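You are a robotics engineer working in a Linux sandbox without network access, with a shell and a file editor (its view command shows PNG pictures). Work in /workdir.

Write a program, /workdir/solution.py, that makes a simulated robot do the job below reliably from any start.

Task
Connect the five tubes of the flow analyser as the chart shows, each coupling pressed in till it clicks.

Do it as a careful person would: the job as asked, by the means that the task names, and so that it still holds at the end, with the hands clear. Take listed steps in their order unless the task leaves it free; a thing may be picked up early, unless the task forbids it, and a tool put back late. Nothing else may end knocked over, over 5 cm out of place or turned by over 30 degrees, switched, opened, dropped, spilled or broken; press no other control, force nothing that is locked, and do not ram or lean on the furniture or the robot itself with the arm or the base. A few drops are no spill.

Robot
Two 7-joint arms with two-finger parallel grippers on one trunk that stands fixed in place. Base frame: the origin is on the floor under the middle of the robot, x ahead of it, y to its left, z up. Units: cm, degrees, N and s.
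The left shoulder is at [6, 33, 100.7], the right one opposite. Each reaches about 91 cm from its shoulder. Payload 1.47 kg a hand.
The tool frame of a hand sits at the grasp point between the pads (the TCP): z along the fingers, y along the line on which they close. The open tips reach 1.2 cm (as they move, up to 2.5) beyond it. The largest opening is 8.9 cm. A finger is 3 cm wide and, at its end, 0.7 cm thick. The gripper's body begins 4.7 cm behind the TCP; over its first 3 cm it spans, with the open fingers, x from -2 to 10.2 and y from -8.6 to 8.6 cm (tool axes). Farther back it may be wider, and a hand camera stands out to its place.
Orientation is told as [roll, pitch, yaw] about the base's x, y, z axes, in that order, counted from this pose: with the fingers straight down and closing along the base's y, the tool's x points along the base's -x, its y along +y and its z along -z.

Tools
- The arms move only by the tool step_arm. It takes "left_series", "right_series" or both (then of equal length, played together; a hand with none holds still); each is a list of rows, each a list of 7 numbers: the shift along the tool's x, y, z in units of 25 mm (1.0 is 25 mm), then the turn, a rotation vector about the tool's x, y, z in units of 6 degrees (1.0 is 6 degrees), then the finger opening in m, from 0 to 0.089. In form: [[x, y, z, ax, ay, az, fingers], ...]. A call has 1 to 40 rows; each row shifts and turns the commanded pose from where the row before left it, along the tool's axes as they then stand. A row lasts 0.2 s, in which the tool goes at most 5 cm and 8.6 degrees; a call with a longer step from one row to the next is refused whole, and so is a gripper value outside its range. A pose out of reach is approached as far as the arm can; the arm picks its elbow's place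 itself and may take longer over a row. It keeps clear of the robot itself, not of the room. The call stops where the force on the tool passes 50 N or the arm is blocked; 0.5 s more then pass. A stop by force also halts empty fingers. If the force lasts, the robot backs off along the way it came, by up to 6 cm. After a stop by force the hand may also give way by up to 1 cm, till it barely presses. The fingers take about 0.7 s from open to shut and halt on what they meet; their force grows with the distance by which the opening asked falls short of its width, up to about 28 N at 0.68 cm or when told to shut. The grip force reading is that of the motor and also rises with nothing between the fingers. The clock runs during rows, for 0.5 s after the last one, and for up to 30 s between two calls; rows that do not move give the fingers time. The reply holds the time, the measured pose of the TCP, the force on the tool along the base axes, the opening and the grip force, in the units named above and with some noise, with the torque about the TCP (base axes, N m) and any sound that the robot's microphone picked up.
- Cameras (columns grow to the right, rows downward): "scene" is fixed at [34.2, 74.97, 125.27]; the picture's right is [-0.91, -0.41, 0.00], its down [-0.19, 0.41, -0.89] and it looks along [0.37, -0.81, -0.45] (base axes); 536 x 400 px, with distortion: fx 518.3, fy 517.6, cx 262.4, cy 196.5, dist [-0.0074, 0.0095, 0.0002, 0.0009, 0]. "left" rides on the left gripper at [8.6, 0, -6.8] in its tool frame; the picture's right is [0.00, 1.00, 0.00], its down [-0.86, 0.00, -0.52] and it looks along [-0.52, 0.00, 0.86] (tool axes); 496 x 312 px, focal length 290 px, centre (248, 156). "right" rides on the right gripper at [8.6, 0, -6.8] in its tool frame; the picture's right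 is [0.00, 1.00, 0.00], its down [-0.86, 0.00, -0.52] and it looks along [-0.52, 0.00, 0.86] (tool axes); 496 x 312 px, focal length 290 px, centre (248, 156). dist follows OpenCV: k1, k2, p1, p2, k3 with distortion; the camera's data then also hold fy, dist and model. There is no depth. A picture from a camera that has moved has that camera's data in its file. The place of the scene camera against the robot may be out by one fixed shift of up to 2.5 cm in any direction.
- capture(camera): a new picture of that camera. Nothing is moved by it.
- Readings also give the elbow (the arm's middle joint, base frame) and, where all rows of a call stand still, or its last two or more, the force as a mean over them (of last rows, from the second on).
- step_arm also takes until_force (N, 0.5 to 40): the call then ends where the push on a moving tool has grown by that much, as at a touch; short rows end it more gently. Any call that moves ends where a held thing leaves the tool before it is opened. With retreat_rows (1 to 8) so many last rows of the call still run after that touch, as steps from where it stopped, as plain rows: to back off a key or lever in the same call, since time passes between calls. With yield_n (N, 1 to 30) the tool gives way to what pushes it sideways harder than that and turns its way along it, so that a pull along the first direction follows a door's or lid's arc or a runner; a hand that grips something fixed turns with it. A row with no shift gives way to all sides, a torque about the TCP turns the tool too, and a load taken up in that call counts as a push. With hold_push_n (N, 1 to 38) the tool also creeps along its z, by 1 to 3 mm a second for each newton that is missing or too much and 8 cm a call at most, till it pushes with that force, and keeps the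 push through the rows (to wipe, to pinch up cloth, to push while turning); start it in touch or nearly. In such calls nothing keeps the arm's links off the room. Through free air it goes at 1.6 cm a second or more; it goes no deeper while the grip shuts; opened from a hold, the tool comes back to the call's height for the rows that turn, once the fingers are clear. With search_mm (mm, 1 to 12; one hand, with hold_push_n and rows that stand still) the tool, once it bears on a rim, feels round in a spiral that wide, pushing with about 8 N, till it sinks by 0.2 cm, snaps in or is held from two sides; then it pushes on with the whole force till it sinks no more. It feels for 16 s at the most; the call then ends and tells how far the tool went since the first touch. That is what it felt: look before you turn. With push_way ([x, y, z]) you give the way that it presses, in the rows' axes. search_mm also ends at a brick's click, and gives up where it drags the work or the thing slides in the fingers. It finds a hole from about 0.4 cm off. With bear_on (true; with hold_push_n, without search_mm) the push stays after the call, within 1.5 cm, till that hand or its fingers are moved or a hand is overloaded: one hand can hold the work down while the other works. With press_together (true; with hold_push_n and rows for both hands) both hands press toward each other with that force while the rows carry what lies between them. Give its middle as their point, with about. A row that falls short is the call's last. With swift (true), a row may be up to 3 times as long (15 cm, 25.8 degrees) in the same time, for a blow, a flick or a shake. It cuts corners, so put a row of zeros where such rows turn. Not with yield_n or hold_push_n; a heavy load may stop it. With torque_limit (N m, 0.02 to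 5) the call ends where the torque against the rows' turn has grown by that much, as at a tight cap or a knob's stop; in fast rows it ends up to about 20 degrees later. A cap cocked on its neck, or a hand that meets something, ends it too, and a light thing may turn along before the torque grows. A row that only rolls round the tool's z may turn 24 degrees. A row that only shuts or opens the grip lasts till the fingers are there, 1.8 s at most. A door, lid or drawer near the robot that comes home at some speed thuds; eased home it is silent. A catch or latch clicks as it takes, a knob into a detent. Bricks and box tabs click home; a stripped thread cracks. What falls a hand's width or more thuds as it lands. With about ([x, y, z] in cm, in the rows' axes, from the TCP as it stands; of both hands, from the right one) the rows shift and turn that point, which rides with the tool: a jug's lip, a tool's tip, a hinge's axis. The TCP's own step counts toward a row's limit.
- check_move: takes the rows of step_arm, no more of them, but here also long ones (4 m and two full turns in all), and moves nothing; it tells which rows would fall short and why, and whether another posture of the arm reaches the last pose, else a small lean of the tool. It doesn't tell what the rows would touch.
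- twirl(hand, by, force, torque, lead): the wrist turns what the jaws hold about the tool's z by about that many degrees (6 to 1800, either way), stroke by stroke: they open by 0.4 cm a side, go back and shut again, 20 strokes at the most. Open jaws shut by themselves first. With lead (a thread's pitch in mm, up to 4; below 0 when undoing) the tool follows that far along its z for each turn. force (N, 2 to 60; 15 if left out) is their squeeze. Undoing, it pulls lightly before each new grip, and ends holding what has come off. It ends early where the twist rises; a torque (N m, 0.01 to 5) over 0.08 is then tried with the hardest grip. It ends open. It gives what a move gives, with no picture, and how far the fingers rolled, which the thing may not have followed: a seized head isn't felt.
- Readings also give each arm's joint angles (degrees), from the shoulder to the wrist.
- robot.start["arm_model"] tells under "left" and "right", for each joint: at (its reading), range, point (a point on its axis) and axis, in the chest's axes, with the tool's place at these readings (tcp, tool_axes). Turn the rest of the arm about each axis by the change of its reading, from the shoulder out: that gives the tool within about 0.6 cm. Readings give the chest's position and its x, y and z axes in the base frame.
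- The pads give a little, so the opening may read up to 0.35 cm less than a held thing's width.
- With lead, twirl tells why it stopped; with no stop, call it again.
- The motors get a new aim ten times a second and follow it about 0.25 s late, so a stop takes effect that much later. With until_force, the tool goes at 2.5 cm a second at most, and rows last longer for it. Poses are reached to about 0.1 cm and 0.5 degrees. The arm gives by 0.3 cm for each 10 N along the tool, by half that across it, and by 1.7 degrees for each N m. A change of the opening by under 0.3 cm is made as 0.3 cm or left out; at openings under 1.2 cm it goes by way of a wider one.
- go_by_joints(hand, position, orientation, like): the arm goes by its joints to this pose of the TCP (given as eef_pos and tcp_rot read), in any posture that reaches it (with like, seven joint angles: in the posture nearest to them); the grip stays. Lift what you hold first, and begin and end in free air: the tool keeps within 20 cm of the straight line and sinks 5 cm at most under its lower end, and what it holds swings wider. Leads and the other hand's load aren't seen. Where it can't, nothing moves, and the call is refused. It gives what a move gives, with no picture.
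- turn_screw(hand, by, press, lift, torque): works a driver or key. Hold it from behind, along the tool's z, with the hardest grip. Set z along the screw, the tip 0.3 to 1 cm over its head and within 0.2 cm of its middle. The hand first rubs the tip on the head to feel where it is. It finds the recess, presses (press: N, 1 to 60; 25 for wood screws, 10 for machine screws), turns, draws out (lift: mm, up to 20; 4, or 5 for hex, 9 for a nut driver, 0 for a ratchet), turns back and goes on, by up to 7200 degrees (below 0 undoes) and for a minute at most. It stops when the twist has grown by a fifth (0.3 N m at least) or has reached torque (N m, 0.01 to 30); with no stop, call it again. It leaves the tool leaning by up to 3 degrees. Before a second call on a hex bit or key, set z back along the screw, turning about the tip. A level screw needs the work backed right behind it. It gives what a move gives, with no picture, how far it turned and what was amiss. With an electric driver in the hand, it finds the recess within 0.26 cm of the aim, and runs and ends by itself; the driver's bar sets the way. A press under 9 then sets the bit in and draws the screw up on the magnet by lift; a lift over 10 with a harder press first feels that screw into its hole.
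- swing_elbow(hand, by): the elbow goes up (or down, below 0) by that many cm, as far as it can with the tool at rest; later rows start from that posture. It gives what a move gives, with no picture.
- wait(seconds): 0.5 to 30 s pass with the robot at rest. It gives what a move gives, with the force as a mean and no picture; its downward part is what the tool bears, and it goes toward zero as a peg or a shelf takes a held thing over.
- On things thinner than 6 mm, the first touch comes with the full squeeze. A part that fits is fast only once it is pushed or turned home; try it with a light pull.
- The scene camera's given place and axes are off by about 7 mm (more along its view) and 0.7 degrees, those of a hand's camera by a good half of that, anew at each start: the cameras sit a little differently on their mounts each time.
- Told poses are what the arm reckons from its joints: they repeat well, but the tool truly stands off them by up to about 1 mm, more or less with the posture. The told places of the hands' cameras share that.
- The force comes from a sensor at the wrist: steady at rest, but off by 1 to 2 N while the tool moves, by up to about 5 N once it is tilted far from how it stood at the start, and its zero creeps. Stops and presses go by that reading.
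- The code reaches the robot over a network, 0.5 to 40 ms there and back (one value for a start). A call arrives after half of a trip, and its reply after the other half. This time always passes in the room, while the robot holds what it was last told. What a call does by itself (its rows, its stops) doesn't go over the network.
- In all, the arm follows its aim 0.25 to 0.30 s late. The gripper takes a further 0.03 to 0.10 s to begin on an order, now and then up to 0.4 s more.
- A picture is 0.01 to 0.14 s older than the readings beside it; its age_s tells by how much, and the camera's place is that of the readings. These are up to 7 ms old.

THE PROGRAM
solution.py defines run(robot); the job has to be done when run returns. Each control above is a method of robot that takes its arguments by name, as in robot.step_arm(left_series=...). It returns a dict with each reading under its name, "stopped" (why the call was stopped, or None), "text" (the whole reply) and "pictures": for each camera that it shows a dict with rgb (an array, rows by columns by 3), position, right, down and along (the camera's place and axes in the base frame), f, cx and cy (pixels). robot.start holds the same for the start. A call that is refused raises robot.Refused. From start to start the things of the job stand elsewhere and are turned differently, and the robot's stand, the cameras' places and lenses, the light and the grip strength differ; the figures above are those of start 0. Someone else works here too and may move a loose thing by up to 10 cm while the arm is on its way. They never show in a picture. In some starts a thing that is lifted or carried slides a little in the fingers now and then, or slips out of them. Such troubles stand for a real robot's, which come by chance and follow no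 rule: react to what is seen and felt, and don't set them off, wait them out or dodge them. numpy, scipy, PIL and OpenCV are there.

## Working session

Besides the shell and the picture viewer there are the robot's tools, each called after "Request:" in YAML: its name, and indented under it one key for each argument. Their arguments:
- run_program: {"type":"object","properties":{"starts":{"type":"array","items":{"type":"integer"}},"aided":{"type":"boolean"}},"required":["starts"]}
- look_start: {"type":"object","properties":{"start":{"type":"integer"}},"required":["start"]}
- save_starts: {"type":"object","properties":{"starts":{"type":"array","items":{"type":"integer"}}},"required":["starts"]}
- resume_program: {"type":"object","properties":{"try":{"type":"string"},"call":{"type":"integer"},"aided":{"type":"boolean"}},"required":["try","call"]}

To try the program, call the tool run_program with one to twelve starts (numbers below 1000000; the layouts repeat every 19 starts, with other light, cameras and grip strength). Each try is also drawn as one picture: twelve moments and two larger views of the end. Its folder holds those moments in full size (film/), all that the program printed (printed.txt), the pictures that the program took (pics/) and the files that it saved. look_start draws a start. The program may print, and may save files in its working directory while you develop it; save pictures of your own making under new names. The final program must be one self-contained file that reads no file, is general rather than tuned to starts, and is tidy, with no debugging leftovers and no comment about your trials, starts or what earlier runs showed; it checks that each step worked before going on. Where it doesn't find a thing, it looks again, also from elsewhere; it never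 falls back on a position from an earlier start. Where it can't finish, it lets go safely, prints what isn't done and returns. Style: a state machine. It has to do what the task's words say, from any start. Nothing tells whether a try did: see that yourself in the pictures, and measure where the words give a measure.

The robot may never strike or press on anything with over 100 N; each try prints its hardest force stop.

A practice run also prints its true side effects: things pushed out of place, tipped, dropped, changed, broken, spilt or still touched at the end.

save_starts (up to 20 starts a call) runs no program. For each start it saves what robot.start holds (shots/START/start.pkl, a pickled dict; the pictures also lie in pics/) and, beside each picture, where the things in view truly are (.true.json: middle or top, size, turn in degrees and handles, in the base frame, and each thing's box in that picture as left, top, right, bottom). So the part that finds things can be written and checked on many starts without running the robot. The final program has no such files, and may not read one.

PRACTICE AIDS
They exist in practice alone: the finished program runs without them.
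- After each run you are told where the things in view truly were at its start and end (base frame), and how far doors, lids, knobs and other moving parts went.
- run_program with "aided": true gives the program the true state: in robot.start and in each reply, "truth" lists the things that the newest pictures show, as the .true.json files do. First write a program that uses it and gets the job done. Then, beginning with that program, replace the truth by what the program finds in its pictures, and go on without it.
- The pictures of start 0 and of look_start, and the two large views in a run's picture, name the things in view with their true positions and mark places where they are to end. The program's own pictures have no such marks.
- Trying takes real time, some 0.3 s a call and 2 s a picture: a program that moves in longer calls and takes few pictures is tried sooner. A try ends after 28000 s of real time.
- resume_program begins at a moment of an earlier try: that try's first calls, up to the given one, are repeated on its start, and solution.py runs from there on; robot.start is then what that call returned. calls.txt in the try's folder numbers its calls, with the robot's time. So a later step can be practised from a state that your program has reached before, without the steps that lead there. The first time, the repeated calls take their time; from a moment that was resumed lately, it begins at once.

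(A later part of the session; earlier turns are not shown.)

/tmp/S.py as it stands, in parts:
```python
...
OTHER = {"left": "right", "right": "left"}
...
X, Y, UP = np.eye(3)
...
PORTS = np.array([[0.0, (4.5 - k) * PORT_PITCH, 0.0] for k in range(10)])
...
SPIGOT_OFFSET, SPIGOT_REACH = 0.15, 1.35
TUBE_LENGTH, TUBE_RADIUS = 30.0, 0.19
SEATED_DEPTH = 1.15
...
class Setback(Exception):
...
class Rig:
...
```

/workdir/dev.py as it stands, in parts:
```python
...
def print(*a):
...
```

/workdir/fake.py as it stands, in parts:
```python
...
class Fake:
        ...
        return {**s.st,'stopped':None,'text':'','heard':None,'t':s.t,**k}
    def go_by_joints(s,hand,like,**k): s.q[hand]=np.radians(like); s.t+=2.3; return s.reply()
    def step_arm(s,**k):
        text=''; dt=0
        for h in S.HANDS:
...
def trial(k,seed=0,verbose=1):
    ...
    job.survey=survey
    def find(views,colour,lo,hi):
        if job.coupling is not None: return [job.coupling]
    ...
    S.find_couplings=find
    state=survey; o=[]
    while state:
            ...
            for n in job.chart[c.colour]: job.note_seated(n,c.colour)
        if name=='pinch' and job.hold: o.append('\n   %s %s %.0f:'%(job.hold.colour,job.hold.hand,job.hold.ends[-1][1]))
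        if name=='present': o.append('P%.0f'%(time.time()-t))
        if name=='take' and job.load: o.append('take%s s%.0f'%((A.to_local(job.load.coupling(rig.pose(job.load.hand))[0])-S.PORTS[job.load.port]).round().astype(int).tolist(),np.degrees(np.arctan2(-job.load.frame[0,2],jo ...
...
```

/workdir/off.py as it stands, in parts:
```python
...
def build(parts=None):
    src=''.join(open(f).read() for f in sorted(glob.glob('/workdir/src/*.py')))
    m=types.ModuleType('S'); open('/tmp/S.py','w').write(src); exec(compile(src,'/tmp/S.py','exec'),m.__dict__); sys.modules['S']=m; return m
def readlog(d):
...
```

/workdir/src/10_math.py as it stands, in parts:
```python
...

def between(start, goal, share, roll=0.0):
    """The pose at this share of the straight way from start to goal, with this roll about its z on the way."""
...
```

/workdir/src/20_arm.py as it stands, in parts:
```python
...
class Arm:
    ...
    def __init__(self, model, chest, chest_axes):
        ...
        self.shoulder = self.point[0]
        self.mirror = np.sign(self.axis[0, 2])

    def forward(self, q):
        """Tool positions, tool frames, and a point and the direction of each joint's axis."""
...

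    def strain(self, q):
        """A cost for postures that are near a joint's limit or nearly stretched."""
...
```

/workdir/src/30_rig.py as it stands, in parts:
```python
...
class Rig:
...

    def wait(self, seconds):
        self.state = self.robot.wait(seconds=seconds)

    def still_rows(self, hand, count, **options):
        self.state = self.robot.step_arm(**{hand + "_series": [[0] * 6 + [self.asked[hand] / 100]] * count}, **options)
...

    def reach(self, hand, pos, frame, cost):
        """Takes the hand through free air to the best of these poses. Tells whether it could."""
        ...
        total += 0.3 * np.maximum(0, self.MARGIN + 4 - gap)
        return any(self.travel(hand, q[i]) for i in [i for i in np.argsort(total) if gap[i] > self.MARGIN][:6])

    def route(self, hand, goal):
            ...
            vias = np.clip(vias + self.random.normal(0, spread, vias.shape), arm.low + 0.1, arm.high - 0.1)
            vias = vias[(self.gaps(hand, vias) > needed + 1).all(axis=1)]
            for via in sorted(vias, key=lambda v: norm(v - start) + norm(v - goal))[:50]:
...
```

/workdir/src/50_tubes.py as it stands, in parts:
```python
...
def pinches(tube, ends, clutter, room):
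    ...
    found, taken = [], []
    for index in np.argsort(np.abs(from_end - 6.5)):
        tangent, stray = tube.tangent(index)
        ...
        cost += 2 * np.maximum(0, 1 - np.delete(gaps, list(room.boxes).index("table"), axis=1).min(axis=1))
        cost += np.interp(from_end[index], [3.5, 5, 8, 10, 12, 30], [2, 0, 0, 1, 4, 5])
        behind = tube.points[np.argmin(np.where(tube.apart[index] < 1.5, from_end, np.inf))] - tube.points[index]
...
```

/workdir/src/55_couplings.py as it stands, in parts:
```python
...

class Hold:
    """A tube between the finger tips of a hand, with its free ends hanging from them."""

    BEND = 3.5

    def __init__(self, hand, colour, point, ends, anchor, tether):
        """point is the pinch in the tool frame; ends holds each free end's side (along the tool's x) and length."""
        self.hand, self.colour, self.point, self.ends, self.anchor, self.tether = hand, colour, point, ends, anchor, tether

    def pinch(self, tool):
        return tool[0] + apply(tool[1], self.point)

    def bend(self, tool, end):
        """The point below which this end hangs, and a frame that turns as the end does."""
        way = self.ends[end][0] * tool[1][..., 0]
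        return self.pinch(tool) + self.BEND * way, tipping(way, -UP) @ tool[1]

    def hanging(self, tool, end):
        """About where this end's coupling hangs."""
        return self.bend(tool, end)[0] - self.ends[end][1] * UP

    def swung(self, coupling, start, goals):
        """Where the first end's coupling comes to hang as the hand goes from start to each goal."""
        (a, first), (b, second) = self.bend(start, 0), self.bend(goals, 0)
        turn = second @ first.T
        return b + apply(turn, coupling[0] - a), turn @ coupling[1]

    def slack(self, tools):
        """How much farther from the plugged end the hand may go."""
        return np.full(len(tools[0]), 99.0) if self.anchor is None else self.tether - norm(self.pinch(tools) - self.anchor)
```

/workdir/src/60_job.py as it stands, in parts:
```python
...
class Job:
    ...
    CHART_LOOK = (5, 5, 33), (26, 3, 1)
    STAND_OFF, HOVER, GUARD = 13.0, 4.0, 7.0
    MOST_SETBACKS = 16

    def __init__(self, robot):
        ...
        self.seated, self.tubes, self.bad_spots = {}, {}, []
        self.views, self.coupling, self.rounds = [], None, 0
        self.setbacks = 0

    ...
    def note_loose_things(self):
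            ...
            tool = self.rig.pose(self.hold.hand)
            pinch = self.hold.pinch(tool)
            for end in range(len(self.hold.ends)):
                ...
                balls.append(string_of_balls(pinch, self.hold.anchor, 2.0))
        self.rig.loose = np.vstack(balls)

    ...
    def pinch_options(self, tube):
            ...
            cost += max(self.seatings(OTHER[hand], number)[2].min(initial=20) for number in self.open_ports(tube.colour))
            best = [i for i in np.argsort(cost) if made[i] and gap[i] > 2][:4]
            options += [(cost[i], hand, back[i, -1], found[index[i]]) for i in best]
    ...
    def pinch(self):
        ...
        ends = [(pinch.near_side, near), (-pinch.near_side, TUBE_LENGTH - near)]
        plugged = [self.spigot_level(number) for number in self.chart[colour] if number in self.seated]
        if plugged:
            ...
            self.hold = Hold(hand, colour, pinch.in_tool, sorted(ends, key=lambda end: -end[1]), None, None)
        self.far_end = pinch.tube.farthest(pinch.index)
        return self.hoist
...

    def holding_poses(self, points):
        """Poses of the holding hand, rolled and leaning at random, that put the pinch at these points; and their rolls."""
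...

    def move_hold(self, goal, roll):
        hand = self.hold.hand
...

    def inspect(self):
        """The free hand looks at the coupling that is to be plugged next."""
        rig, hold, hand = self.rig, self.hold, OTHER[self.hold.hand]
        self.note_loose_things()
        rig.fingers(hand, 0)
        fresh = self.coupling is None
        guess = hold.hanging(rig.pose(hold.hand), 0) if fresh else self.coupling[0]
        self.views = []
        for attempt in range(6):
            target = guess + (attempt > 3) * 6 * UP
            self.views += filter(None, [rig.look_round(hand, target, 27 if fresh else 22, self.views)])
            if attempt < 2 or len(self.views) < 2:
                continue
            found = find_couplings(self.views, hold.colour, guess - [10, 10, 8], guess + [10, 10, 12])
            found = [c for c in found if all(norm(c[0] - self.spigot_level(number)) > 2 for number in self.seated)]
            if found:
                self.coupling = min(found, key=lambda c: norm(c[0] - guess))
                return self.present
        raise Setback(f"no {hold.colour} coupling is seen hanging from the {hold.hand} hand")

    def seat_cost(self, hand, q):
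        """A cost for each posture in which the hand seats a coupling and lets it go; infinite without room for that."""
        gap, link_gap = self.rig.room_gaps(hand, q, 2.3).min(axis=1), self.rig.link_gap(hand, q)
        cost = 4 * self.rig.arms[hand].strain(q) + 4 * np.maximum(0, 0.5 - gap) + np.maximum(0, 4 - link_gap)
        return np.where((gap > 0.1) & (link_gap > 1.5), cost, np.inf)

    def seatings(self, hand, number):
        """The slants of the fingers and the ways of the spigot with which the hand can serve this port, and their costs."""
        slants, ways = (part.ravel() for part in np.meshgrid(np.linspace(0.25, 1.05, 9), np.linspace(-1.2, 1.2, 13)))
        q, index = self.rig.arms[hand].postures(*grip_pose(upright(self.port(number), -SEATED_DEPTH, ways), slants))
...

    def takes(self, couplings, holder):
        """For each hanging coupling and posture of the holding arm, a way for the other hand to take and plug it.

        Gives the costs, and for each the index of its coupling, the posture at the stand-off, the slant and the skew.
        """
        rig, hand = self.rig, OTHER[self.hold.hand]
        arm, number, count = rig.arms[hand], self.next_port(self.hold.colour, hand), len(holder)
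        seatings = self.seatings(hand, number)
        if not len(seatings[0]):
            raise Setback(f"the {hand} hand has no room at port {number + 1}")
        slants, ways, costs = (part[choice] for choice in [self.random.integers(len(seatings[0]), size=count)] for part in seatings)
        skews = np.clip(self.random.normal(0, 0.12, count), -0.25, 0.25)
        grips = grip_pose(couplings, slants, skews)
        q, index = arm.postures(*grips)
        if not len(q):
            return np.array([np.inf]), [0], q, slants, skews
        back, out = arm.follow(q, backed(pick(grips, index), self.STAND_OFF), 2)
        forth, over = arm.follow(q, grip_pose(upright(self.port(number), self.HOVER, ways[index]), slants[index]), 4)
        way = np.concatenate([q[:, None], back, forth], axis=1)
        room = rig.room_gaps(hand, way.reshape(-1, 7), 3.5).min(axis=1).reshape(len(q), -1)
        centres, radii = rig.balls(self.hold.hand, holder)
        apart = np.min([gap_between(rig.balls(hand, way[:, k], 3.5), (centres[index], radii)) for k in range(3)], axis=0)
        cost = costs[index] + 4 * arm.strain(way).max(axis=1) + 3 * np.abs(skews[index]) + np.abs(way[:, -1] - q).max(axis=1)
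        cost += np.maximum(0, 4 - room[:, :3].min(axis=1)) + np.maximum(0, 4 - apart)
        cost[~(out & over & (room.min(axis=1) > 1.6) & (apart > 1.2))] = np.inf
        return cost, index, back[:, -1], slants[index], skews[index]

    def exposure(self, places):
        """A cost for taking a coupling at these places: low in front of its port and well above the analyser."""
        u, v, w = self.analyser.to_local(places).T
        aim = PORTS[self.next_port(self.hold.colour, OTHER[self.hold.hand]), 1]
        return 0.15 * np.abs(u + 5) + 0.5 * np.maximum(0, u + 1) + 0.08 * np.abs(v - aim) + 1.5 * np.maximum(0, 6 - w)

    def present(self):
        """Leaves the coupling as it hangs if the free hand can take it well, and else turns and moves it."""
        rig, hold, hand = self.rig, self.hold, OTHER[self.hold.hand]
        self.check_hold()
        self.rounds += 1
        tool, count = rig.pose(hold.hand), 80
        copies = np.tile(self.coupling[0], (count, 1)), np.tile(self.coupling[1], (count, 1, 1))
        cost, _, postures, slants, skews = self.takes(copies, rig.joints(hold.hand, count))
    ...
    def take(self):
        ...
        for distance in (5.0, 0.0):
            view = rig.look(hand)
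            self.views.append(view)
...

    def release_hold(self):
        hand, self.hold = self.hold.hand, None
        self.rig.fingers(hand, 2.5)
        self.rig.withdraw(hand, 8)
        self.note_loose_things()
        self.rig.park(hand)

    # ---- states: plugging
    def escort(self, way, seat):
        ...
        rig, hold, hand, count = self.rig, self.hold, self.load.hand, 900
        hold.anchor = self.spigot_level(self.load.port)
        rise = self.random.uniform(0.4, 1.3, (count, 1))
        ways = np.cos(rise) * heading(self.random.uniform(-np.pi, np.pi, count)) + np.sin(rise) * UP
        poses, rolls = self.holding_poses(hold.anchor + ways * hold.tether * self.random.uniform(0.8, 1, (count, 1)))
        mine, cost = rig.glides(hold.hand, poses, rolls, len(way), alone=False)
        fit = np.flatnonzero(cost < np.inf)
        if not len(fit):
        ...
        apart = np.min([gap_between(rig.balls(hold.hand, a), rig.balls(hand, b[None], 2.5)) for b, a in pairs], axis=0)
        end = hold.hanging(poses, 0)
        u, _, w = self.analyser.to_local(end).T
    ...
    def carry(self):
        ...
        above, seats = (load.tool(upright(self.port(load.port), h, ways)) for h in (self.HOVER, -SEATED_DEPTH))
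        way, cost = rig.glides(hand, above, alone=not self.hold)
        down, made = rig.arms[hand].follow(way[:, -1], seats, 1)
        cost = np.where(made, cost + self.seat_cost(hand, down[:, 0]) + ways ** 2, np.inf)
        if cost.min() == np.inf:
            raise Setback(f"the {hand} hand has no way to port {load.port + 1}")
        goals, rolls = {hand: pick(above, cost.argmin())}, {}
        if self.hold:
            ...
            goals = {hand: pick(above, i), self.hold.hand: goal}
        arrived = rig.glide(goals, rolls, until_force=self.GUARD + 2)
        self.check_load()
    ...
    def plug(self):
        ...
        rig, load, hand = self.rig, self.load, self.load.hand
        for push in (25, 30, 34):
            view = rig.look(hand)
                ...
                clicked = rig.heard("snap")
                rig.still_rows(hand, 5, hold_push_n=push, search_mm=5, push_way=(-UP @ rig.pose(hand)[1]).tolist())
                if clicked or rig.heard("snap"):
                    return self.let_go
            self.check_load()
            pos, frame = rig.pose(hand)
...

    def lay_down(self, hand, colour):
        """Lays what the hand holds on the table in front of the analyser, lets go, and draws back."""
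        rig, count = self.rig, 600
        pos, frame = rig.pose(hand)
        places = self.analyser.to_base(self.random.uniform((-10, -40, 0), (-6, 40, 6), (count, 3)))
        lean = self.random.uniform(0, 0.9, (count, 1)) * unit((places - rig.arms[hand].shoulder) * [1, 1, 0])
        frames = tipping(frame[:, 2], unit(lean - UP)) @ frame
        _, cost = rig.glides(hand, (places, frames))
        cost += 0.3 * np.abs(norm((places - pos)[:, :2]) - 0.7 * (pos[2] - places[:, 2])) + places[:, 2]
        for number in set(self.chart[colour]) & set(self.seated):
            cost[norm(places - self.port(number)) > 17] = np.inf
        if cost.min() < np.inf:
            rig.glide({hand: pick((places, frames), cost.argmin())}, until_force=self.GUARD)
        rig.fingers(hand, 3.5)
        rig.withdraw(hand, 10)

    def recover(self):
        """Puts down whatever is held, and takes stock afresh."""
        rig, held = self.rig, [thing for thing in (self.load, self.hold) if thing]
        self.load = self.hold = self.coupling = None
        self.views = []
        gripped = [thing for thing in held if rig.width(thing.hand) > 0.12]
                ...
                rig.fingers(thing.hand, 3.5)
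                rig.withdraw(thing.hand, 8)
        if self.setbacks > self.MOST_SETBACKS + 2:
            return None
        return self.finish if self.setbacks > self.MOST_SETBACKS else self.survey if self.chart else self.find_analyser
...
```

```bash
cd /workdir && rm -rf old/src_ctx3 && cp -r src old/src_ctx3 && python3 - <<'E'
import re
def sub(f,a,b,n=1):
    s=open(f).read(); assert s.count(a)>=1,(f,a); open(f,'w').write(s.replace(a,b) if n==0 else s.replace(a,b,n))
def between(f,a,b,new):
    s=open(f).read(); i=s.index(a); j=s.index(b,i) if b else len(s); open(f,'w').write(s[:i]+new+s[j:])

# ---- math
sub('src/10_math.py','''def between(start, goal''','''def tipped_down(pose, most):
    """The pose, turned about its origin till its z is at most this far from straight down."""
    fingers = pose[1][..., 2]
    excess = np.maximum(0, np.arccos(np.clip(-fingers[..., 2], -1, 1)) - most)
    return pose[0], rotation(unit(np.cross(UP, fingers)) * excess[..., None]) @ pose[1]


def between(start, goal''')

# ---- arm
sub('src/20_arm.py','''        self.mirror = np.sign(self.axis[0, 2])
''','''        self.mirror = np.sign(self.axis[0, 2])
        self.roll_sense = np.sign(self.axis[6] @ self.frame[:, 2])
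''')
sub('src/20_arm.py','''    def strain(self, q):''','''    def rolls_to(self, q, frames):
        """The rolls about the tool's z that lead from the postures q to these frames within the last joint's range."""
        now = self.forward(q)[1]
        x = (tipping(now[:, :, 2], frames[..., 2]) @ now)[:, :, 0]
        twist = np.arctan2(-(x * frames[..., 1]).sum(-1), (x * frames[..., 0]).sum(-1))
        return self.roll_sense * (wrap(q[:, 6] + self.roll_sense * twist) - q[:, 6])

    @staticmethod
    def plain(q):
        """Whether each posture is one that a move by the joints is sure to end in: no bent-back wrist, no folded elbow."""
        return (q[..., 5] > np.radians(-15)) & (q[..., 3] < np.radians(146))

    def strain(self, q):''')

# ---- rig
sub('src/30_rig.py','''    def wait(self, seconds):
        self.state = self.robot.wait(seconds=seconds)

''','')
sub('src/30_rig.py','''        return any(self.travel(hand, q[i]) for i in [i for i in np.argsort(total) if gap[i] > self.MARGIN][:6])''',
'''        fit = (gap > self.MARGIN) & Arm.plain(q)
        return any(self.travel(hand, q[i]) for i in [i for i in np.argsort(total) if fit[i]][:6])''')
sub('src/30_rig.py','''            vias = vias[(self.gaps(hand, vias) > needed + 1).all(axis=1)]''',
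'''            vias = vias[(self.gaps(hand, vias) > needed + 1).all(axis=1) & Arm.plain(vias)]''')

# ---- tubes
sub('src/50_tubes.py','np.argsort(np.abs(from_end - 6.5))','np.argsort(np.abs(from_end - 4.8))')
sub('src/50_tubes.py','[3.5, 5, 8, 10, 12, 30], [2, 0, 0, 1, 4, 5]','[3.5, 4.2, 5.5, 9, 12, 30], [1, 0, 0, 2.5, 5, 6]')

# ---- hold
between('src/55_couplings.py','class Hold:',None,'''class Hold:
    """A tube between the finger tips of a hand, with its free ends hanging from them.

    Each end is taken for a stiff arm on a springy joint just outside the fingers, which its coupling's weight bends.
    """

    STIFF_LENGTH = 6.0

    def __init__(self, hand, colour, point, ends):
        """point is the pinch in the tool frame; ends holds each free end's side (along the tool's x) and length."""
        self.hand, self.colour, self.point, self.ends = hand, colour, point, ends
        self.plugged = self.anchor = self.tether = None

    def pinch(self, tool):
        return tool[0] + apply(tool[1], self.point)

    @staticmethod
    def stub(length):
        return np.interp(length, [4, 14], [2.0, 3.5])

    def joint(self, tool, end):
        side, length = end
        return self.pinch(tool) + side * self.stub(length) * tool[1][..., 0]

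    def hanging(self, tool, end):
        """About where this end's coupling hangs."""
        side, length = end
        reach = 0.9 * (length + SPIGOT_REACH - self.stub(length))
        return self.joint(tool, end) + reach * unit(side * tool[1][..., 0] - (reach / self.STIFF_LENGTH) ** 2 * UP)

    def swung(self, coupling, start, goals):
        """Where the first end's coupling comes to hang as the hand goes from start to each goal."""
        end, turn = self.ends[0], goals[1] @ start[1].T
        arm = coupling[0] - self.joint(start, end)
        droop, way = (norm(arm) / self.STIFF_LENGTH) ** 2, unit(arm)
        stretch = droop * -way[2] + np.sqrt(max(0, 1 - droop ** 2 * (1 - way[2] ** 2)))
        unloaded = unit(stretch * way + droop * UP)
        loaded = unit(turn @ unloaded - droop * UP)
        turn = tipping(turn @ unloaded, loaded) @ turn @ tipping(way, unloaded)
        return self.joint(goals, end) + norm(arm) * loaded, turn @ coupling[1]

    def tie(self, end, anchor, tether):
        """Notes that this end is fast at the anchor, and how far its joint may go from there."""
        self.plugged, self.anchor, self.tether = end, anchor, tether

    def slack(self, tools):
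        """How much farther from the plugged end the hand may go."""
        if self.plugged is None:
            return np.full(len(tools[0]), 99.0)
        return self.tether - norm(self.joint(tools, self.plugged) - self.anchor)
''')

J='src/60_job.py'
sub(J,'''        self.views, self.coupling, self.rounds = [], None, 0
''','''        self.views, self.grips, self.rounds = [], [], 0
        self.coupling = self.far_end = None
''')
between(J,'            pinch = self.hold.pinch(tool)','        self.rig.loose =','''            for end in self.hold.ends:
                known = end is self.hold.ends[0] and self.coupling is not None
                bottom = self.coupling[0] if known else self.hold.hanging(tool, end)
                balls.append(string_of_balls(self.hold.joint(tool, end), bottom, 2.5 if known else 4.0))
            if self.hold.plugged:
                balls.append(string_of_balls(self.hold.joint(tool, self.hold.plugged), self.hold.anchor, 2.0))
''')
between(J,'        plugged = [self.spigot_level(number) for number in self.chart','        self.far_end = pinch','''        self.hold = Hold(hand, colour, pinch.in_tool, ends)
        for number in set(self.chart[colour]) & set(self.seated):
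            self.hold.tie(ends.pop(), self.spigot_level(number), TUBE_LENGTH - near - 6)
        ends.sort(key=lambda end: -end[1])
''')
sub(J,'''            best = [i for i in np.argsort(cost) if made[i] and gap[i] > 2][:4]''','''            best = [i for i in np.argsort(cost) if made[i] and gap[i] > 2 and Arm.plain(back[i, -1])][:4]''')
between(J,'    def holding_poses','    def move_hold','''    def holding_poses(self, points, most_tilt=0.75):
        """Poses of the holding hand, rolled and leaning at random, that put the pinch at these points; and their rolls."""
        hand, count = self.hold.hand, len(points)
        arm, (_, frame) = self.rig.arms[hand], self.rig.pose(hand)
        tilt = self.random.uniform(0, most_tilt, (count, 1))
        fingers = np.sin(tilt) * heading(bearing(points - arm.shoulder) + self.random.normal(0, 0.5, count)) - np.cos(tilt) * UP
        rolls = arm.roll_sense * (self.random.uniform(arm.low[6], arm.high[6], count) - self.rig.joints(hand)[0, 6])
        frames = tipping(frame[:, 2], fingers) @ frame @ about(UP, rolls)
        return (points - apply(frames, self.hold.point), frames), rolls

''')
between(J,'    def inspect(self):','    def seat_cost','''    def inspect(self):
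        """Both hands look at the coupling that is to be plugged next."""
        rig, hold, hand = self.rig, self.hold, OTHER[self.hold.hand]
        self.note_loose_things()
        rig.fingers(hand, 0)
        fresh = self.coupling is None
        guess = target = hold.hanging(rig.pose(hold.hand), hold.ends[0]) if fresh else self.coupling[0]
        self.views = []
        for attempt, rise in enumerate((0, 0, 0, 7, -7, 0)):
            self.views += filter(None, [rig.look_round(hand, target + rise * UP, 25 if fresh else 21, self.views)])
            if attempt == 0:
                continue
            if attempt == 1:
                self.views.insert(0, rig.look(hold.hand))
            found = find_couplings(self.views, hold.colour, guess - 10, guess + [10, 10, 12])
            found = [f for f in found if all(norm(f[0][0] - self.spigot_level(number)) > 2 for number in self.seated)]
            if found:
                coupling, witnesses = min(found, key=lambda f: norm(f[0][0] - guess) - 3 * f[1])
                target = coupling[0] - (attempt == 2) * 7 * UP + (attempt == 3) * 7 * UP
                if witnesses > 2 or attempt > 3:
                    self.coupling = coupling
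                    return self.present
        raise Setback(f"no {hold.colour} coupling is seen hanging from the {hold.hand} hand")

''')
sub(J,'''        for attempt, rise in enumerate((0, 0, 0, 7, -7, 0)):
            self.views += filter(None, [rig.look_round(hand, target + rise * UP, 25 if fresh else 21, self.views)])
''','''        for attempt, rise in enumerate((0, 0, 7, 7, -7, -7)):
            self.views += filter(None, [rig.look_round(hand, target, 25 if fresh else 21, self.views)])
''')
sub(J,'''                target = coupling[0] - (attempt == 2) * 7 * UP + (attempt == 3) * 7 * UP
                if witnesses > 2 or attempt > 3:
                    self.coupling = coupling
                    return self.present
''','''                if witnesses > 2 or attempt > 2:
                    self.coupling = coupling
                    return self.present
            target = coupling[0] if found else guess + rise * UP
''')
sub(J,'np.linspace(0.25, 1.05, 9), np.linspace(-1.2, 1.2, 13)','np.linspace(0.05, 1.05, 11), np.linspace(-1.2, 1.2, 13)')
between(J,'    def takes(self','    def release_hold','''    def takes(self, couplings, holder):
        """For each hanging coupling and posture of the holding arm, ways for the other hand to take and plug it.

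        Gives their costs, and for each the index of its coupling, the posture that it begins in, the slant and the skew.
        """
        rig, hand = self.rig, OTHER[self.hold.hand]
        arm, number, count = rig.arms[hand], self.next_port(self.hold.colour, hand), len(holder)
        seatings = self.seatings(hand, number)
        if not len(seatings[0]):
            raise Setback(f"the {hand} hand has no room at port {number + 1}")
        choice = self.random.integers(len(seatings[0]), size=count)
        skews = np.clip(self.random.normal(0, 0.12, count), -0.25, 0.25)
        grips = grip_pose(couplings, seatings[0][choice], skews)
        q, index = arm.postures(*grips)
        if not len(q):
            return np.array([np.inf]), [0], q, skews, skews
        slants, ways, skews = seatings[0][choice[index]], seatings[1][choice[index]], skews[index]
        stand_off = backed(pick(grips, index), self.STAND_OFF)
        hover, seat = (grip_pose(upright(self.port(number), h, ways), slants) for h in (self.HOVER, -SEATED_DEPTH))
        back, out = arm.follow(q, stand_off, 2)
        entry, tipped = arm.follow(back[:, -1], tipped_down(stand_off, self.ENTRY_TILT), 3)
        forth, over = arm.follow(q, hover, 6, arm.rolls_to(q, hover[1]))
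        down, seated = arm.follow(forth[:, -1], seat, 1)
        way = np.concatenate([q[:, None], back, entry[:, -1:], forth[:, 1::2]], axis=1)
        room = rig.room_gaps(hand, way.reshape(-1, 7), self.GAPE).min(axis=1).reshape(len(q), -1)
        centres, radii = rig.balls(self.hold.hand, holder)
        apart = np.min([gap_between(rig.balls(hand, way[:, k], self.GAPE), (centres[index], radii)) for k in range(4)], axis=0)
        cost = self.seat_cost(hand, down[:, 0]) + 3 * (slants - 0.6) ** 2 + ways ** 2 + 3 * np.abs(skews)
        cost += 4 * arm.strain(way).max(axis=1) + np.abs(way[:, -1] - q).max(axis=1)
        cost += np.maximum(0, 4 - room[:, :4].min(axis=1)) + np.maximum(0, 4 - apart)
        cost[~(out & tipped & over & seated & Arm.plain(entry[:, -1]) & (room.min(axis=1) > 1.6) & (apart > 1.2))] = np.inf
        return cost, index, entry[:, -1], slants, skews

    def exposure(self, places):
        """A cost for taking a coupling at these places: low in front of its port and well above the analyser."""
        u, v, w = self.analyser.to_local(places).T
        aim = PORTS[self.next_port(self.hold.colour, OTHER[self.hold.hand]), 1]
        return 0.1 * np.abs(u + 5) + 0.3 * np.maximum(0, u + 1) + 0.06 * np.abs(v - aim) + 1.5 * np.maximum(0, 7 - w)

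    def trailing(self, tools):
        """A cost for where the tube's other free end hangs at these poses: low if it is clear, and over the table."""
        if len(self.hold.ends) < 2:
            return np.zeros(len(tools[0]))
        u, _, w = self.analyser.to_local(self.hold.hanging(tools, self.hold.ends[1])).T
        return 0.3 * np.maximum(0, 3 - w) + 0.5 * np.maximum(0, -9 - u) * (self.hold.ends[1][1] > 15)

    def presentation(self):
        """The best move of the holding hand that lets the other take the coupling: cost, goal, roll, coupling's pose."""
        rig, hold, hand, count = self.rig, self.hold, OTHER[self.hold.hand], 12000
        tool, aim = rig.pose(hold.hand), PORTS[self.next_port(hold.colour, hand), 1]
        places = self.analyser.to_base(self.random.uniform((-14, aim - 16, 6), (3, aim + 16, 28), (count, 3)))
        poses, rolls = self.holding_poses(places, np.interp(hold.ends[0][1], [8, 16], [1.4, 0.8]))
        hung = hold.swung(self.coupling, tool, poses)
        poses, hung = (poses[0] + places - hung[0], poses[1]), (places, hung[1])
        costs = self.exposure(places) + self.trailing(poses) + 0.2 * np.abs(rolls) + 0.04 * norm(poses[0] - tool[0])
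        costs += np.arccos(np.clip(poses[1][:, :, 2] @ tool[1][:, 2], -1, 1)) + 0.5 * np.maximum(0, 2 - hold.slack(poses))
        rough = costs + sum(rig.arms[h].awkwardness(*p) for h, p in ((hold.hand, poses), (hand, grip_pose(hung, np.array(0.5)))))
        fit = np.array([i for i in np.argsort(rough)[:400] if hold.slack(pick(poses, [i]))[0] > 0], int)
        if not len(fit):
            return (np.inf,) * 4
        way, cost = rig.glides(hold.hand, pick(poses, fit), rolls[fit], count=10, alone=False)
        best = np.argsort(cost + rough[fit])[:150]
        fit, way, cost = fit[best], way[best], cost[best] + costs[fit[best]]
        taking, index, *_ = self.takes(pick(hung, fit), way[:, -1])
        total = taking + cost[index]
        choice = fit[index[total.argmin()]]
        return total.min(), pick(poses, choice), rolls[choice], pick(hung, choice)

    def present(self):
        """Leaves the coupling as it hangs if the free hand can take it well, and else turns and moves it."""
        rig, hold, count = self.rig, self.hold, 80
        self.check_hold()
        self.rounds += 1
        copies = np.tile(self.coupling[0], (count, 1)), np.tile(self.coupling[1], (count, 1, 1))
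        cost, _, postures, slants, skews = self.takes(copies, rig.joints(hold.hand, count))
        stay = cost.min() + self.exposure(self.coupling[0])
        self.grips = [(postures[i], slants[i], skews[i]) for i in np.argsort(cost)[:5] if cost[i] < np.inf]
        if stay < 5 + 3 * self.rounds and self.rounds < 7:
            return self.take
        move, goal, roll, coupling = self.presentation() if self.rounds < 5 else (np.inf,) * 4
        if min(stay, move) > self.HARD_TAKE and len(hold.ends) == 2 and hold.ends[0][1] > hold.ends[1][1]:
            hold.ends.reverse()
            self.coupling, self.rounds = None, 0
            return self.inspect
        if stay < move + 2 and self.rounds < 7:
            return self.take
        if move == np.inf:
            raise Setback(f"the {hold.colour} coupling can't be brought where it can be taken")
        self.make_way(goal, roll)
        self.move_hold(goal, roll)
        self.coupling = coupling
        return self.inspect

    def make_way(self, goal, roll):
        """Parks the free hand if it is near the way that the holding hand or its tube will go."""
        rig, hold = self.rig, self.hold
        way, _ = rig.arms[hold.hand].follow(rig.joints(hold.hand), goal, 10, roll)
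        other, tools = rig.balls(OTHER[hold.hand]), rig.arms[hold.hand].forward(way[0])[:2]
        tube = np.concatenate([np.linspace(hold.pinch(tools), hold.hanging(tools, end), 8, axis=1) for end in hold.ends], axis=1)
        if min(gap_between(rig.balls(hold.hand, way[0]), other).min(), gap_between((tube, np.full(tube.shape[1], 3.0)), other).min()) < 4:
            rig.park(OTHER[hold.hand])
        if rig.glides(hold.hand, pick(goal, None), roll, count=10)[1][0] == np.inf:
            raise Setback(f"the {hold.hand} hand has no room to turn the {hold.colour} tube")

    def take(self):
        """The free hand takes the hanging coupling by its top end."""
        rig, hold, hand = self.rig, self.hold, OTHER[self.hold.hand]
        self.note_loose_things()
        rig.fingers(hand, self.GAPE)
        grip = next((grip for posture, *grip in self.grips if rig.travel(hand, posture)), None)
        if grip is None:
            self.rounds += 1
            return self.inspect
        planned = self.coupling
        if not rig.glide({hand: backed(grip_pose(planned, *grip), self.STAND_OFF)}):
            return self.try_again
        for distance in (5.0, 0.0):
            view = rig.look(hand)
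            self.views.append(view)
            coupling, shares = fit_body(self.views, hold.colour, self.coupling, [0.7, 0.7, 0.7, 0.2, 0.2])
            self.coupling = oriented(self.views, hold.colour, coupling)
            if shares[-1] < 0.4 or norm(turn_between(planned[1], self.coupling[1])) > 0.6:
                return self.try_again
            if not rig.glide({hand: backed(grip_pose(self.coupling, *grip), distance)}, step=1.0, until_force=5):
                return self.try_again
        rig.fingers(hand, 0)
        if not 1.3 < rig.width(hand) < 1.65:
            return self.try_again
        self.load = Load(hand, hold.colour, self.next_port(hold.colour, hand), rig.pose(hand), self.coupling)
        if self.load.measure(rig.look(hand)) < 0.3:
            self.load = None
            return self.try_again
        end = hold.ends.pop(0)
        hold.tie(end, self.spigot_level(self.load.port), norm(hold.joint(rig.pose(hold.hand), end) - self.coupling[0]) - 2)
        self.coupling = None
        if not hold.ends or hold.tether < 10:
            self.release_hold()
        return self.carry

    def try_again(self):
        rig, hand = self.rig, OTHER[self.hold.hand]
        rig.fingers(hand, self.GAPE)
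        rig.withdraw(hand, 10)
        rig.unbend(hand)
        self.rounds += 1
        return self.inspect

''')
sub(J,'''    STAND_OFF, HOVER, GUARD = 13.0, 4.0, 7.0
    MOST_SETBACKS = 16''','''    STAND_OFF, HOVER, GAPE = 13.0, 4.0, 4.2
    ENTRY_TILT, GUARD = 1.0, 7.0
    HARD_TAKE, MOST_SETBACKS = 15.0, 16''')
sub(J,'''        self.rig.withdraw(hand, 8)
        self.note_loose_things()
        self.rig.park(hand)''','''        self.rig.withdraw(hand, 8)
        self.rig.unbend(hand)
        self.note_loose_things()
        self.rig.park(hand)''')
sub(J,'''        hold.anchor = self.spigot_level(self.load.port)
''','')
sub(J,'''        mine, cost = rig.glides(hold.hand, poses, rolls, len(way), alone=False)
        fit = np.flatnonzero(cost < np.inf)''','''        mine, cost = rig.glides(hold.hand, poses, rolls, len(way), alone=False)
        fit = np.flatnonzero((cost < np.inf) & (hold.slack(poses) > 0))''')
sub(J,'self.random.uniform(0.8, 1, (count, 1))','self.random.uniform(0.8, 1.15, (count, 1))')
sub(J,'end = hold.hanging(poses, 0)','end = hold.hanging(poses, hold.ends[0])')
sub(J,'''        way, cost = rig.glides(hand, above, alone=not self.hold)
''','''        twists = rig.arms[hand].rolls_to(rig.joints(hand), above[1])
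        way, cost = rig.glides(hand, above, twists, count=10, alone=not self.hold)
''')
sub(J,'''cost + self.seat_cost(hand, down[:, 0]) + ways ** 2, np.inf)''','''cost + self.seat_cost(hand, down[:, 0]) + ways ** 2 + 0.3 * np.abs(twists), np.inf)''')
between(J,'        goals, rolls = {hand: pick(above','        arrived = rig.glide(goals, rolls','''        choice, goals, rolls = cost.argmin(), {}, {}
        if self.hold:
            best = [i for i in np.argsort(cost)[:7:3] if cost[i] < np.inf]
            plans = [(cost[i] + plan[0], i, *plan[1:]) for i in best if (plan := self.escort(way[i], down[i, 0]))]
            if not plans:
                self.release_hold()
                return self.carry
            _, choice, goals[self.hold.hand], rolls[self.hold.hand] = min(plans, key=lambda plan: plan[0])
        goals[hand], rolls[hand] = pick(above, choice), twists[choice]
''')
between(J,'        for push in (25, 30, 34):','            view = rig.look(hand)','        for _ in range(4):\n')
sub(J,'''                rig.still_rows(hand, 5, hold_push_n=push, search_mm=5, push_way=(-UP @ rig.pose(hand)[1]).tolist())
                if clicked or rig.heard("snap"):
                    return self.let_go
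''','''                for feeling in ({"search_mm": 5}, {}):
                    rig.still_rows(hand, 6, hold_push_n=37, push_way=(-UP @ rig.pose(hand)[1]).tolist(), **feeling)
                    if clicked or rig.heard("snap"):
                        return self.let_go
                    if rig.pose(hand)[0][2] > seat[0][2] + 0.8:
                        break
''')
between(J,'    def lay_down','    def recover','''    def lay_down(self, hand, colour):
        """Lays what the hand holds along the table in front of the analyser, lets go, and draws back."""
        rig, count = self.rig, 600
        anchors = [self.port(number) for number in self.chart[colour] if number in self.seated]
        for lowering in (False, True):
            pos, frame = rig.pose(hand)
            _, v, w = self.analyser.to_local(pos)
            low, high = ((-8, -40, -1), (-5.5, 40, 5)) if lowering else ((-8, v - 4, w - 1), (-5.5, v + 4, w + 2))
            places = self.analyser.to_base(self.random.uniform(low, high, (count, 3)))
            lean = self.random.uniform(0, 0.9, (count, 1)) * unit((places - rig.arms[hand].shoulder) * [1, 1, 0])
            frames = tipping(frame[:, 2], unit(lean - UP)) @ frame
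            _, cost = rig.glides(hand, (places, frames))
            cost += 0.3 * np.abs(norm((places - pos)[:, :2]) - 0.7 * (pos[2] - places[:, 2])) + places[:, 2]
            for anchor in anchors:
                cost[norm(places - anchor) > 17] = np.inf
            if cost.min() < np.inf:
                rig.glide({hand: pick((places, frames), cost.argmin())}, until_force=self.GUARD)
        rig.fingers(hand, 3.5)
        rig.withdraw(hand, 10)

''')
sub(J,'''                rig.withdraw(thing.hand, 8)
''','''                rig.withdraw(thing.hand, 8)
                rig.unbend(thing.hand)
''')
sub('src/30_rig.py','''    def reach(self, hand''','''    def unbend(self, hand):
        """Tips the fingers down, if the wrist is bent back."""
        if not Arm.plain(self.joints(hand))[0]:
            pos, frame = self.pose(hand)
            shifts = self.random.normal(0, 3, (100, 3))
            goals = tipped_down((pos + shifts, np.tile(frame, (100, 1, 1))), self.random.uniform(0.3, 1.2, 100))
            way, cost = self.glides(hand, goals, count=5)
            cost += 0.3 * norm(shifts) + 20 * ~Arm.plain(way[:, -1])
            if cost.min() < np.inf:
                self.glide({hand: pick(goals, cost.argmin())})

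    def reach(self, hand''')
sub('src/20_arm.py','''    def strain(self, q):''','''    def awkwardness(self, pos, frame):
        """A rough cost for each tool pose, from where it puts the wrist and how it bends it."""
        fingers = frame[:, :, 2]
        wrist = pos - norm(self.tcp - self.point[5]) * fingers - self.shoulder
        outward = (unit(wrist * [1, 1, 0]) * fingers).sum(-1)
        cost = np.interp(norm(wrist), [25, 36, 54, 64], [12, 0, 0, 12]) + np.interp(fingers[:, 2], [-0.2, 0.3, 1], [0, 2, 8])
        return cost + np.interp(outward - fingers[:, 2], [-0.5, 0.4], [10, 0])

    def strain(self, q):''')
E
python3 - <<'E'
import sys; sys.path.insert(0,'/workdir')
from off import *
S=build(); st,V,A=calibrated(S,0)
class R: start=st
rig=S.Rig(R); a=rig.arms['right']; print(S.norm(a.tcp-a.point[5]),S.norm(a.tcp-a.point[4]),S.norm(a.tcp-a.point[6]))
q=np.zeros((6,7)); q[:,3]=np.radians([0,20,40,75,120,146]); p=a.forward(q)[2]; print(S.norm(p[:,5]-a.shoulder))
f=S.frame_from(np.array([1.,0,.3]),S.UP); print(S.tipped_down((np.zeros(3),f),1.0)[1][:,2])
E
```

```text
25.819903220240768 25.819903220240768 14.980006675566207
[63.6  64.86 64.16 58.34 43.14 31.27]
[ 0.84  0.   -0.54]
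```

```bash
cd /workdir && sed -i 's/\[25, 36, 54, 64\]/[28, 38, 57, 65]/' src/20_arm.py && python3 - <<'E'
s=open('fake.py').read()
i=s.index("    def find(views"); j=s.index("    state=survey")
s=s[:i]+'''    rest={}
    def truth():
        h=job.hold; end=h.ends[0]; tool=rig.pose(h.hand); key=(id(h),end); keep.append(h)
        if key not in rest:
            side,L=end; d=S.unit(np.array([side,0,0])+rnd.normal(0,0.3,3))
            pin=S.about(d,np.array(rnd.choice([-1,1])*np.pi/2+rnd.normal(0,0.5 if L<9 else 3)))@S.UP
            f=S.frame_from(pin-(pin@d)*d,-d); f=S.rotation(rnd.normal(0,0.3,3))@f
            rest[key]=d,f,(L+1.35-h.stub(L))*rnd.uniform(0.8,1),rnd.uniform(4.8,7.5)
        d,f,reach,ell=rest[key]; d=tool[1]@d; l=S.unit(d-(reach/ell)**2*S.UP)
        return h.joint(tool,end)+reach*l,S.tipping(d,l)@tool[1]@f
    keep=[]
    S.find_couplings=lambda *a:[(truth(),3)]
'''+s[j:]
s=s.replace("job.hold.ends[-1][1]))","job.hold.ends[-1][1]))\n        if name=='inspect' and job.coupling: o.append('L%.0f/%.0f°'%(job.hold.ends[0][1],np.degrees(np.arccos(-job.coupling[1][2,2]))))")
s=s.replace("o.append('P%.0f'%(time.time()-t))","o.append('P%.0f(%s)'%(time.time()-t,','.join('%.0f'%c for c in costs))); costs.clear()")
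s=s.replace("    state=survey; o=[]","""    costs=[]; _p=job.presentation
    def pres():
        r=_p(); costs.append(r[0]); return r
    job.presentation=pres
    state=survey; o=[]""")
s=s.replace("def go_by_joints(s,hand,like,**k): s.q","def go_by_joints(s,hand,like,**k):\n        if like[5]<-20: print('   J6',round(like[5]))\n        s.q")
open('fake.py','w').write(s)
E
export OMP_NUM_THREADS=1; (python3 fake.py 0 1 > /tmp/f0.txt 2>&1 &) ; python3 fake.py 3 4 > /tmp/f1.txt 2>&1; sleep 15; cat /tmp/f0.txt /tmp/f1.txt
```

```text
  eyes [[2, 10, 39], [14, 20, 34], [8, 36, 34], [-7, 27, 35], [2, -10, 39], [14, -20, 34], [8, -36, 34], [-7, -27, 35]]
All five tubes are connected.
0 
   yellow left 6: L24/120° P1(6) L24/120° P0() take[-10, -2, 22] s9 way11e L6/89° P1(6) L6/60° P0() take[-8, -5, 11] s43 way40 
   red right 5: L25/79° P1(4) L25/78° P0() take[-9, 3, 10] s20 way-6e L5/81° P1(5) L5/31° P0() take[-2, 4, 9] s37 way-11 
   green right 5: L25/96° P0() take[-1, -3, 14] s14 way-17e L5/78° P1(9) L5/87° P0() take[0, 12, 14] s37 way-6 
   blue left 4: L26/101° P1(6) L26/102° P0() take[-7, 4, 17] s9 way-6e L4/75° P1(7) L4/41° P0() take[-7, -3, 10] s37 way23 
   orange right 5: L25/74° P1(5) L25/79° P0() take[-6, 3, 15] s32 way-11e L5/46° P1(6) L5/61° P0() take[-6, 4, 11] s32 way-23 
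   t 860
   real 50
  eyes [[2, 10, 39], [14, 20, 34], [8, 36, 34], [-7, 27, 35], [2, -10, 39], [14, -20, 34], [8, -36, 34], [-7, -27, 35]]
All five tubes are connected.
1 
   orange right 5: L25/73° P1(7) L25/74° P0() take[-6, -3, 9] s26 way-52e L5/112° P1(8) L5/119° P0() take[-2, -3, 12] s14 way-34 
   red left 7: L23/76° P1(5) L23/78° P0() take[-4, 4, 11] s9 way6e L7/72° P1(5) L7/80° P0() take[0, -9, 11] s26 way23 
   yellow left 5: L25/97° P1(inf) L5/108° P0() take[-9, 7, 30] s14 way46 
   yellow left 4: L4/85° P1(7) L4/90° P0() take[-5, -2, 7] s37 way6 
   blue left 6: L24/81° P1(6) L24/79° P0() take[-5, 14, 10] s9 way0e L6/116° P1(6) L6/40° P0() take[-2, -6, 15] s43 way6 
   green right 4: L26/79° P0() take[-11, -6, 10] s3 way-17e L4/119° P1(11) L4/122° P0() take[-3, 10, 18] s20 way-11 
   t 935
   real 54
  eyes [[2, 10, 39], [14, 20, 34], [8, 36, 34], [-7, 27, 35], [2, -10, 39], [14, -20, 34], [8, -36, 34], [-7, -27, 35]]
All five tubes are connected.
3 
   red left 10: L20/124° P1(6) L20/124° P0() take[-5, 0, 22] s9 way-6e L10/93° P0(9) L10/67° P1(7) L10/82° P1(7) L10/73° P0() take[-6, -12, 10] s43 way0 
   yellow left 8: L22/85° P1(8) L22/85° P0() take[-5, 6, 11] s14 way46e L8/74° P1(6) L8/95° P0() take[-5, -6, 8] s9 way11 
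   blue left 5: L25/96° P1(9) L25/94° P1(10) L25/93° P0() take[-3, 16, 13] s3 way0e L5/87° P1(6) L5/71° P0() take[-10, -10, 13] s20 way23 
   orange right 5: L25/100° P1(inf) L5/89° P1(6) L5/103° P0() take[-2, 0, 26] s37 way-11 
   orange right 7: L7/110° P1(6) L7/124° P0() take[-2, 14, 15] s37 way-17 
   green right 11: L19/83° P1(5) L19/85° P0() take[-1, -5, 8] s20 way-6e L11/78° 
     SETBACK(present) the green coupling can't be brought where it can be taken
    P0(inf) 
   t 887
   real 56
  eyes [[2, 10, 39], [14, 20, 34], [8, 36, 34], [-7, 27, 35], [2, -10, 39], [14, -20, 34], [8, -36, 34], [-7, -27, 35]]
All five tubes are connected.
4 
   red left 5: L25/120° P1(6) L25/119° P0() take[-9, 0, 27] s20 way0e L5/79° P1(7) L5/28° P0() take[-8, -12, 19] s60 way17 
   yellow left 8: L22/85° P0() take[-10, 4, 8] s3 way11e L8/66° P1(7) L8/102° P0() take[-5, -12, 11] s20 way11 
   orange right 5: L25/92° P1(8) L25/93° P1(inf) L5/145° P0() take[-14, 7, 40] s49 way-17 
   orange right 7: L7/100° P1(9) L7/53° P1(9) L7/80° P0() take[-11, 2, 11] s32 way-40 
   green right 5: L25/79° P1(7) L25/84° P1(7) L25/79° P1(5) L25/85° P1(8) L25/79° P0() L5/93° P0() take[-9, 1, 38] s37 way-46 
   green right 5: L5/52° P1(6) L5/74° P0() take[-5, 6, 12] s32 way-11 
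   blue left 5: L25/118° P1(9) L25/119° P0() take[-12, 11, 21] s26 way0e L5/104° P1(7) L5/24° P1(6) L5/131° P0() take[-8, 2, 8] s54 way-0 
   t 1047
   real 59
```

```bash
cd /workdir && cat > t_why.py <<'E'
import off,re,sys
_b=off.build
def build():
    import glob,types
    src=''.join(open(f).read() for f in sorted(glob.glob('/workdir/src/*.py')))
    src=src.replace("        return cost, index, entry[:, -1], slants, skews","        print('      takes',hand,number+1,count,len(q),'out %.2f tip %.2f over %.2f seat %.2f plain %.2f room %.2f apart %.2f seatcost %.2f ok %d best %.1f'%(out.mean(),tipped.mean(),over.mean(),seated.mean(),Arm.plain(entry[:,-1]).mean(),(room.min(1)>1.6).mean(),(apart>1.2).mean(),np.isfinite(self.seat_cost(hand,down[:,0])).mean(),np.isfinite(cost).sum(),cost.min()),np.degrees(q[cost.argmin()]).round(),np.degrees(entry[cost.argmin(),-1]).round())\n        return cost, index, entry[:, -1], slants, skews")
    src=src.replace("        best = np.argsort(cost + rough[fit])[:150]","        print('      pres',len(fit),np.isfinite(cost).sum(),'rough',np.sort(rough[fit])[[0,-1]])\n        best = np.argsort(cost + rough[fit])[:150]")
    src=src.replace("        self.rounds += 1\n        copies","        self.rounds += 1\n        print('   present',hold.colour,hold.ends[0][1].__round__(),self.rounds,self.analyser.to_local(self.coupling[0]),self.coupling[1][:,2],self.coupling[1][:,0])\n        copies")
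    m=types.ModuleType('S'); open('/tmp/S.py','w').write(src); exec(compile(src,'/tmp/S.py','exec'),m.__dict__); sys.modules['S']=m; return m
off.build=build
import fake
fake.trial(int(sys.argv[1]))
E
export OMP_NUM_THREADS=1; (python3 t_why.py 3 > /tmp/f0.txt 2>&1 &) ; python3 t_why.py 4 > /tmp/f1.txt 2>&1; sleep 2; grep -A4 -E "present (orange 25|green 11)" /tmp/f0.txt | cut -c1-250;  grep -A3 -E "present (orange 25|green 25)" /tmp/f1.txt | cut -c1-250
```

```text
   present orange 25 1 [ -1.3 -16.8  10.8] [ 0.1 -1.   0.2] [-0.1  0.2  1. ]
      takes left 9 80 178 out 0.94 tip 0.92 over 0.43 seat 0.65 plain 1.00 room 0.00 apart 1.00 seatcost 0.19 ok 0 best inf [  44.   91.  -20.   52.  173.  109. -135.] [  74.   65.  -58.   99.  128.   73. -110.]
      pres 400 169 rough [ 8.6 12.1]
      takes left 9 150 132 out 0.32 tip 0.89 over 0.50 seat 0.68 plain 0.20 room 0.02 apart 1.00 seatcost 0.49 ok 0 best inf [ 82. 115. -58.  65.  81. -84.  20.] [107.  64. -52. 144.   1. -55.  54.]
   present orange 5 1 [-11.2 -17.9  33.8] [-0.5  0.9 -0. ] [ 0.9  0.5 -0.1]
--
   present green 11 1 [  9.9 -19.4   2.5] [ 0.4 -0.9 -0.2] [ 0.3 -0.1  0.9]
      takes left 8 80 92 out 0.61 tip 0.72 over 0.47 seat 0.60 plain 0.62 room 0.00 apart 0.68 seatcost 0.59 ok 0 best inf [  47.   87.  -33.   46.  167.   62. -135.] [  65.   63.  -48.   89.  128.   54. -111.]
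      pres 10 9 rough [ 5.8 10.6]
      takes left 8 10 24 out 0.29 tip 1.00 over 0.62 seat 0.79 plain 0.00 room 0.00 apart 0.50 seatcost 0.62 ok 0 best inf [ 66. 108. -55.  50.  63. -61.  32.] [ 89.  56. -50. 126.  -6. -40.  66.]
All five tubes are connected.
   present orange 25 1 [-11.9 -17.2  12.7] [-0.4 -0.9  0. ] [-0.1  0.1  1. ]
      takes left 9 80 66 out 0.15 tip 0.14 over 0.92 seat 0.97 plain 1.00 room 0.00 apart 1.00 seatcost 0.11 ok 0 best inf [  42.   98.  -52.   34.  171.  114. -120.] [   9.   93.  -87.   -3.  143.   92. -103.]
      pres 400 400 rough [ 5.9 12.5]
      takes left 9 150 153 out 0.23 tip 0.92 over 0.51 seat 0.77 plain 0.11 room 0.07 apart 1.00 seatcost 0.59 ok 4 best 5.9 [  56.   49.   -3.   97. -151.   93.  152.] [  45.   19.    8.  114. -103.   29.  110.]
   present orange 25 2 [ -7.  -15.1  22.5] [ 0.8 -0.6  0. ] [-0.2 -0.2  1. ]
      takes left 9 80 160 out 0.17 tip 0.98 over 0.56 seat 0.69 plain 0.00 room 0.15 apart 1.00 seatcost 0.51 ok 0 best inf [ 63.  98. -55.  49.  51. -74.  11.] [ 90.  40. -61. 125. -37. -38.  47.]
      pres 400 398 rough [ 4.6 10.2]
      takes left 9 150 273 out 0.15 tip 0.96 over 0.53 seat 0.68 plain 0.01 room 0.04 apart 1.00 seatcost 0.52 ok 0 best inf [ 63.  85. -53.  74.  26. -83.  13.] [ 86.  60. -82. 118. -52. -70.  47.]
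--
   present green 25 1 [ -9.6 -11.8   9.6] [ 0.   1.  -0.2] [-0.3  0.2  0.9]
      pres 400 333 rough [3.4 8.8]
      takes left 7 150 312 out 0.56 tip 0.98 over 0.49 seat 0.67 plain 0.26 room 0.22 apart 1.00 seatcost 0.62 ok 12 best 5.5 [  29.   48.    4.   97.  142.   73. -127.] [ 34.  23.  -3. 115. 105.  32. -95.]
   present green 25 2 [-5.  -2.6 14. ] [ 0.3  0.9 -0.1] [-0.3  0.2  0.9]
      pres 400 400 rough [3.5 6.9]
      takes left 7 150 343 out 0.46 tip 0.99 over 0.55 seat 0.68 plain 0.15 room 0.20 apart 1.00 seatcost 0.61 ok 16 best 5.4 [  -2.   55.   43.   93.  107.   47. -144.] [  -6.   27.   36.  112.   76.   29. -105.]
   present green 25 3 [ -7.7 -15.8  13.1] [-0.5  0.8 -0.2] [-0.4 -0.   0.9]
      pres 400 220 rough [3.3 7. ]
      takes left 7 150 317 out 0.57 tip 0.97 over 0.54 seat 0.73 plain 0.28 room 0.22 apart 1.00 seatcost 0.69 ok 18 best 2.6 [ 10.  72.  37.  76. -46. -57.  19.] [-29.  39.  61. 115. -68.  -6.  44.]
   present green 25 4 [ -2.7 -13.2  23.5] [-0.1  1.  -0.1] [-0.4  0.1  0.9]
      pres 400 400 rough [4.  9.5]
      takes left 7 150 346 out 0.41 tip 0.96 over 0.47 seat 0.65 plain 0.14 room 0.16 apart 1.00 seatcost 0.58 ok 5 best 5.6 [  31.   36.    1.  109.  135.   70. -133.] [  34.   12.   -5.  123.   95.   37. -100.]
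   present green 25 5 [-13.6 -13.8  16.1] [ 0.2  1.  -0.2] [-0.3  0.3  0.9]
   present green 5 1 [-9.  -4.6 38.2] [ 1.  -0.1  0.1] [-0.1 -1.  -0.1]
      takes left 7 80 227 out 0.99 tip 0.76 over 0.58 seat 0.66 plain 0.79 room 0.52 apart 0.59 seatcost 0.65 ok 20 best 6.2 [ 59.  15. -25. 124.  -8. -50. -81.] [  37.  -24.    3.  138.   13.    9. -105.]
   present green 5 1 [ -3.6 -17.9   9.8] [-0.7 -0.3 -0.6] [-0.4  0.9 -0. ]
```

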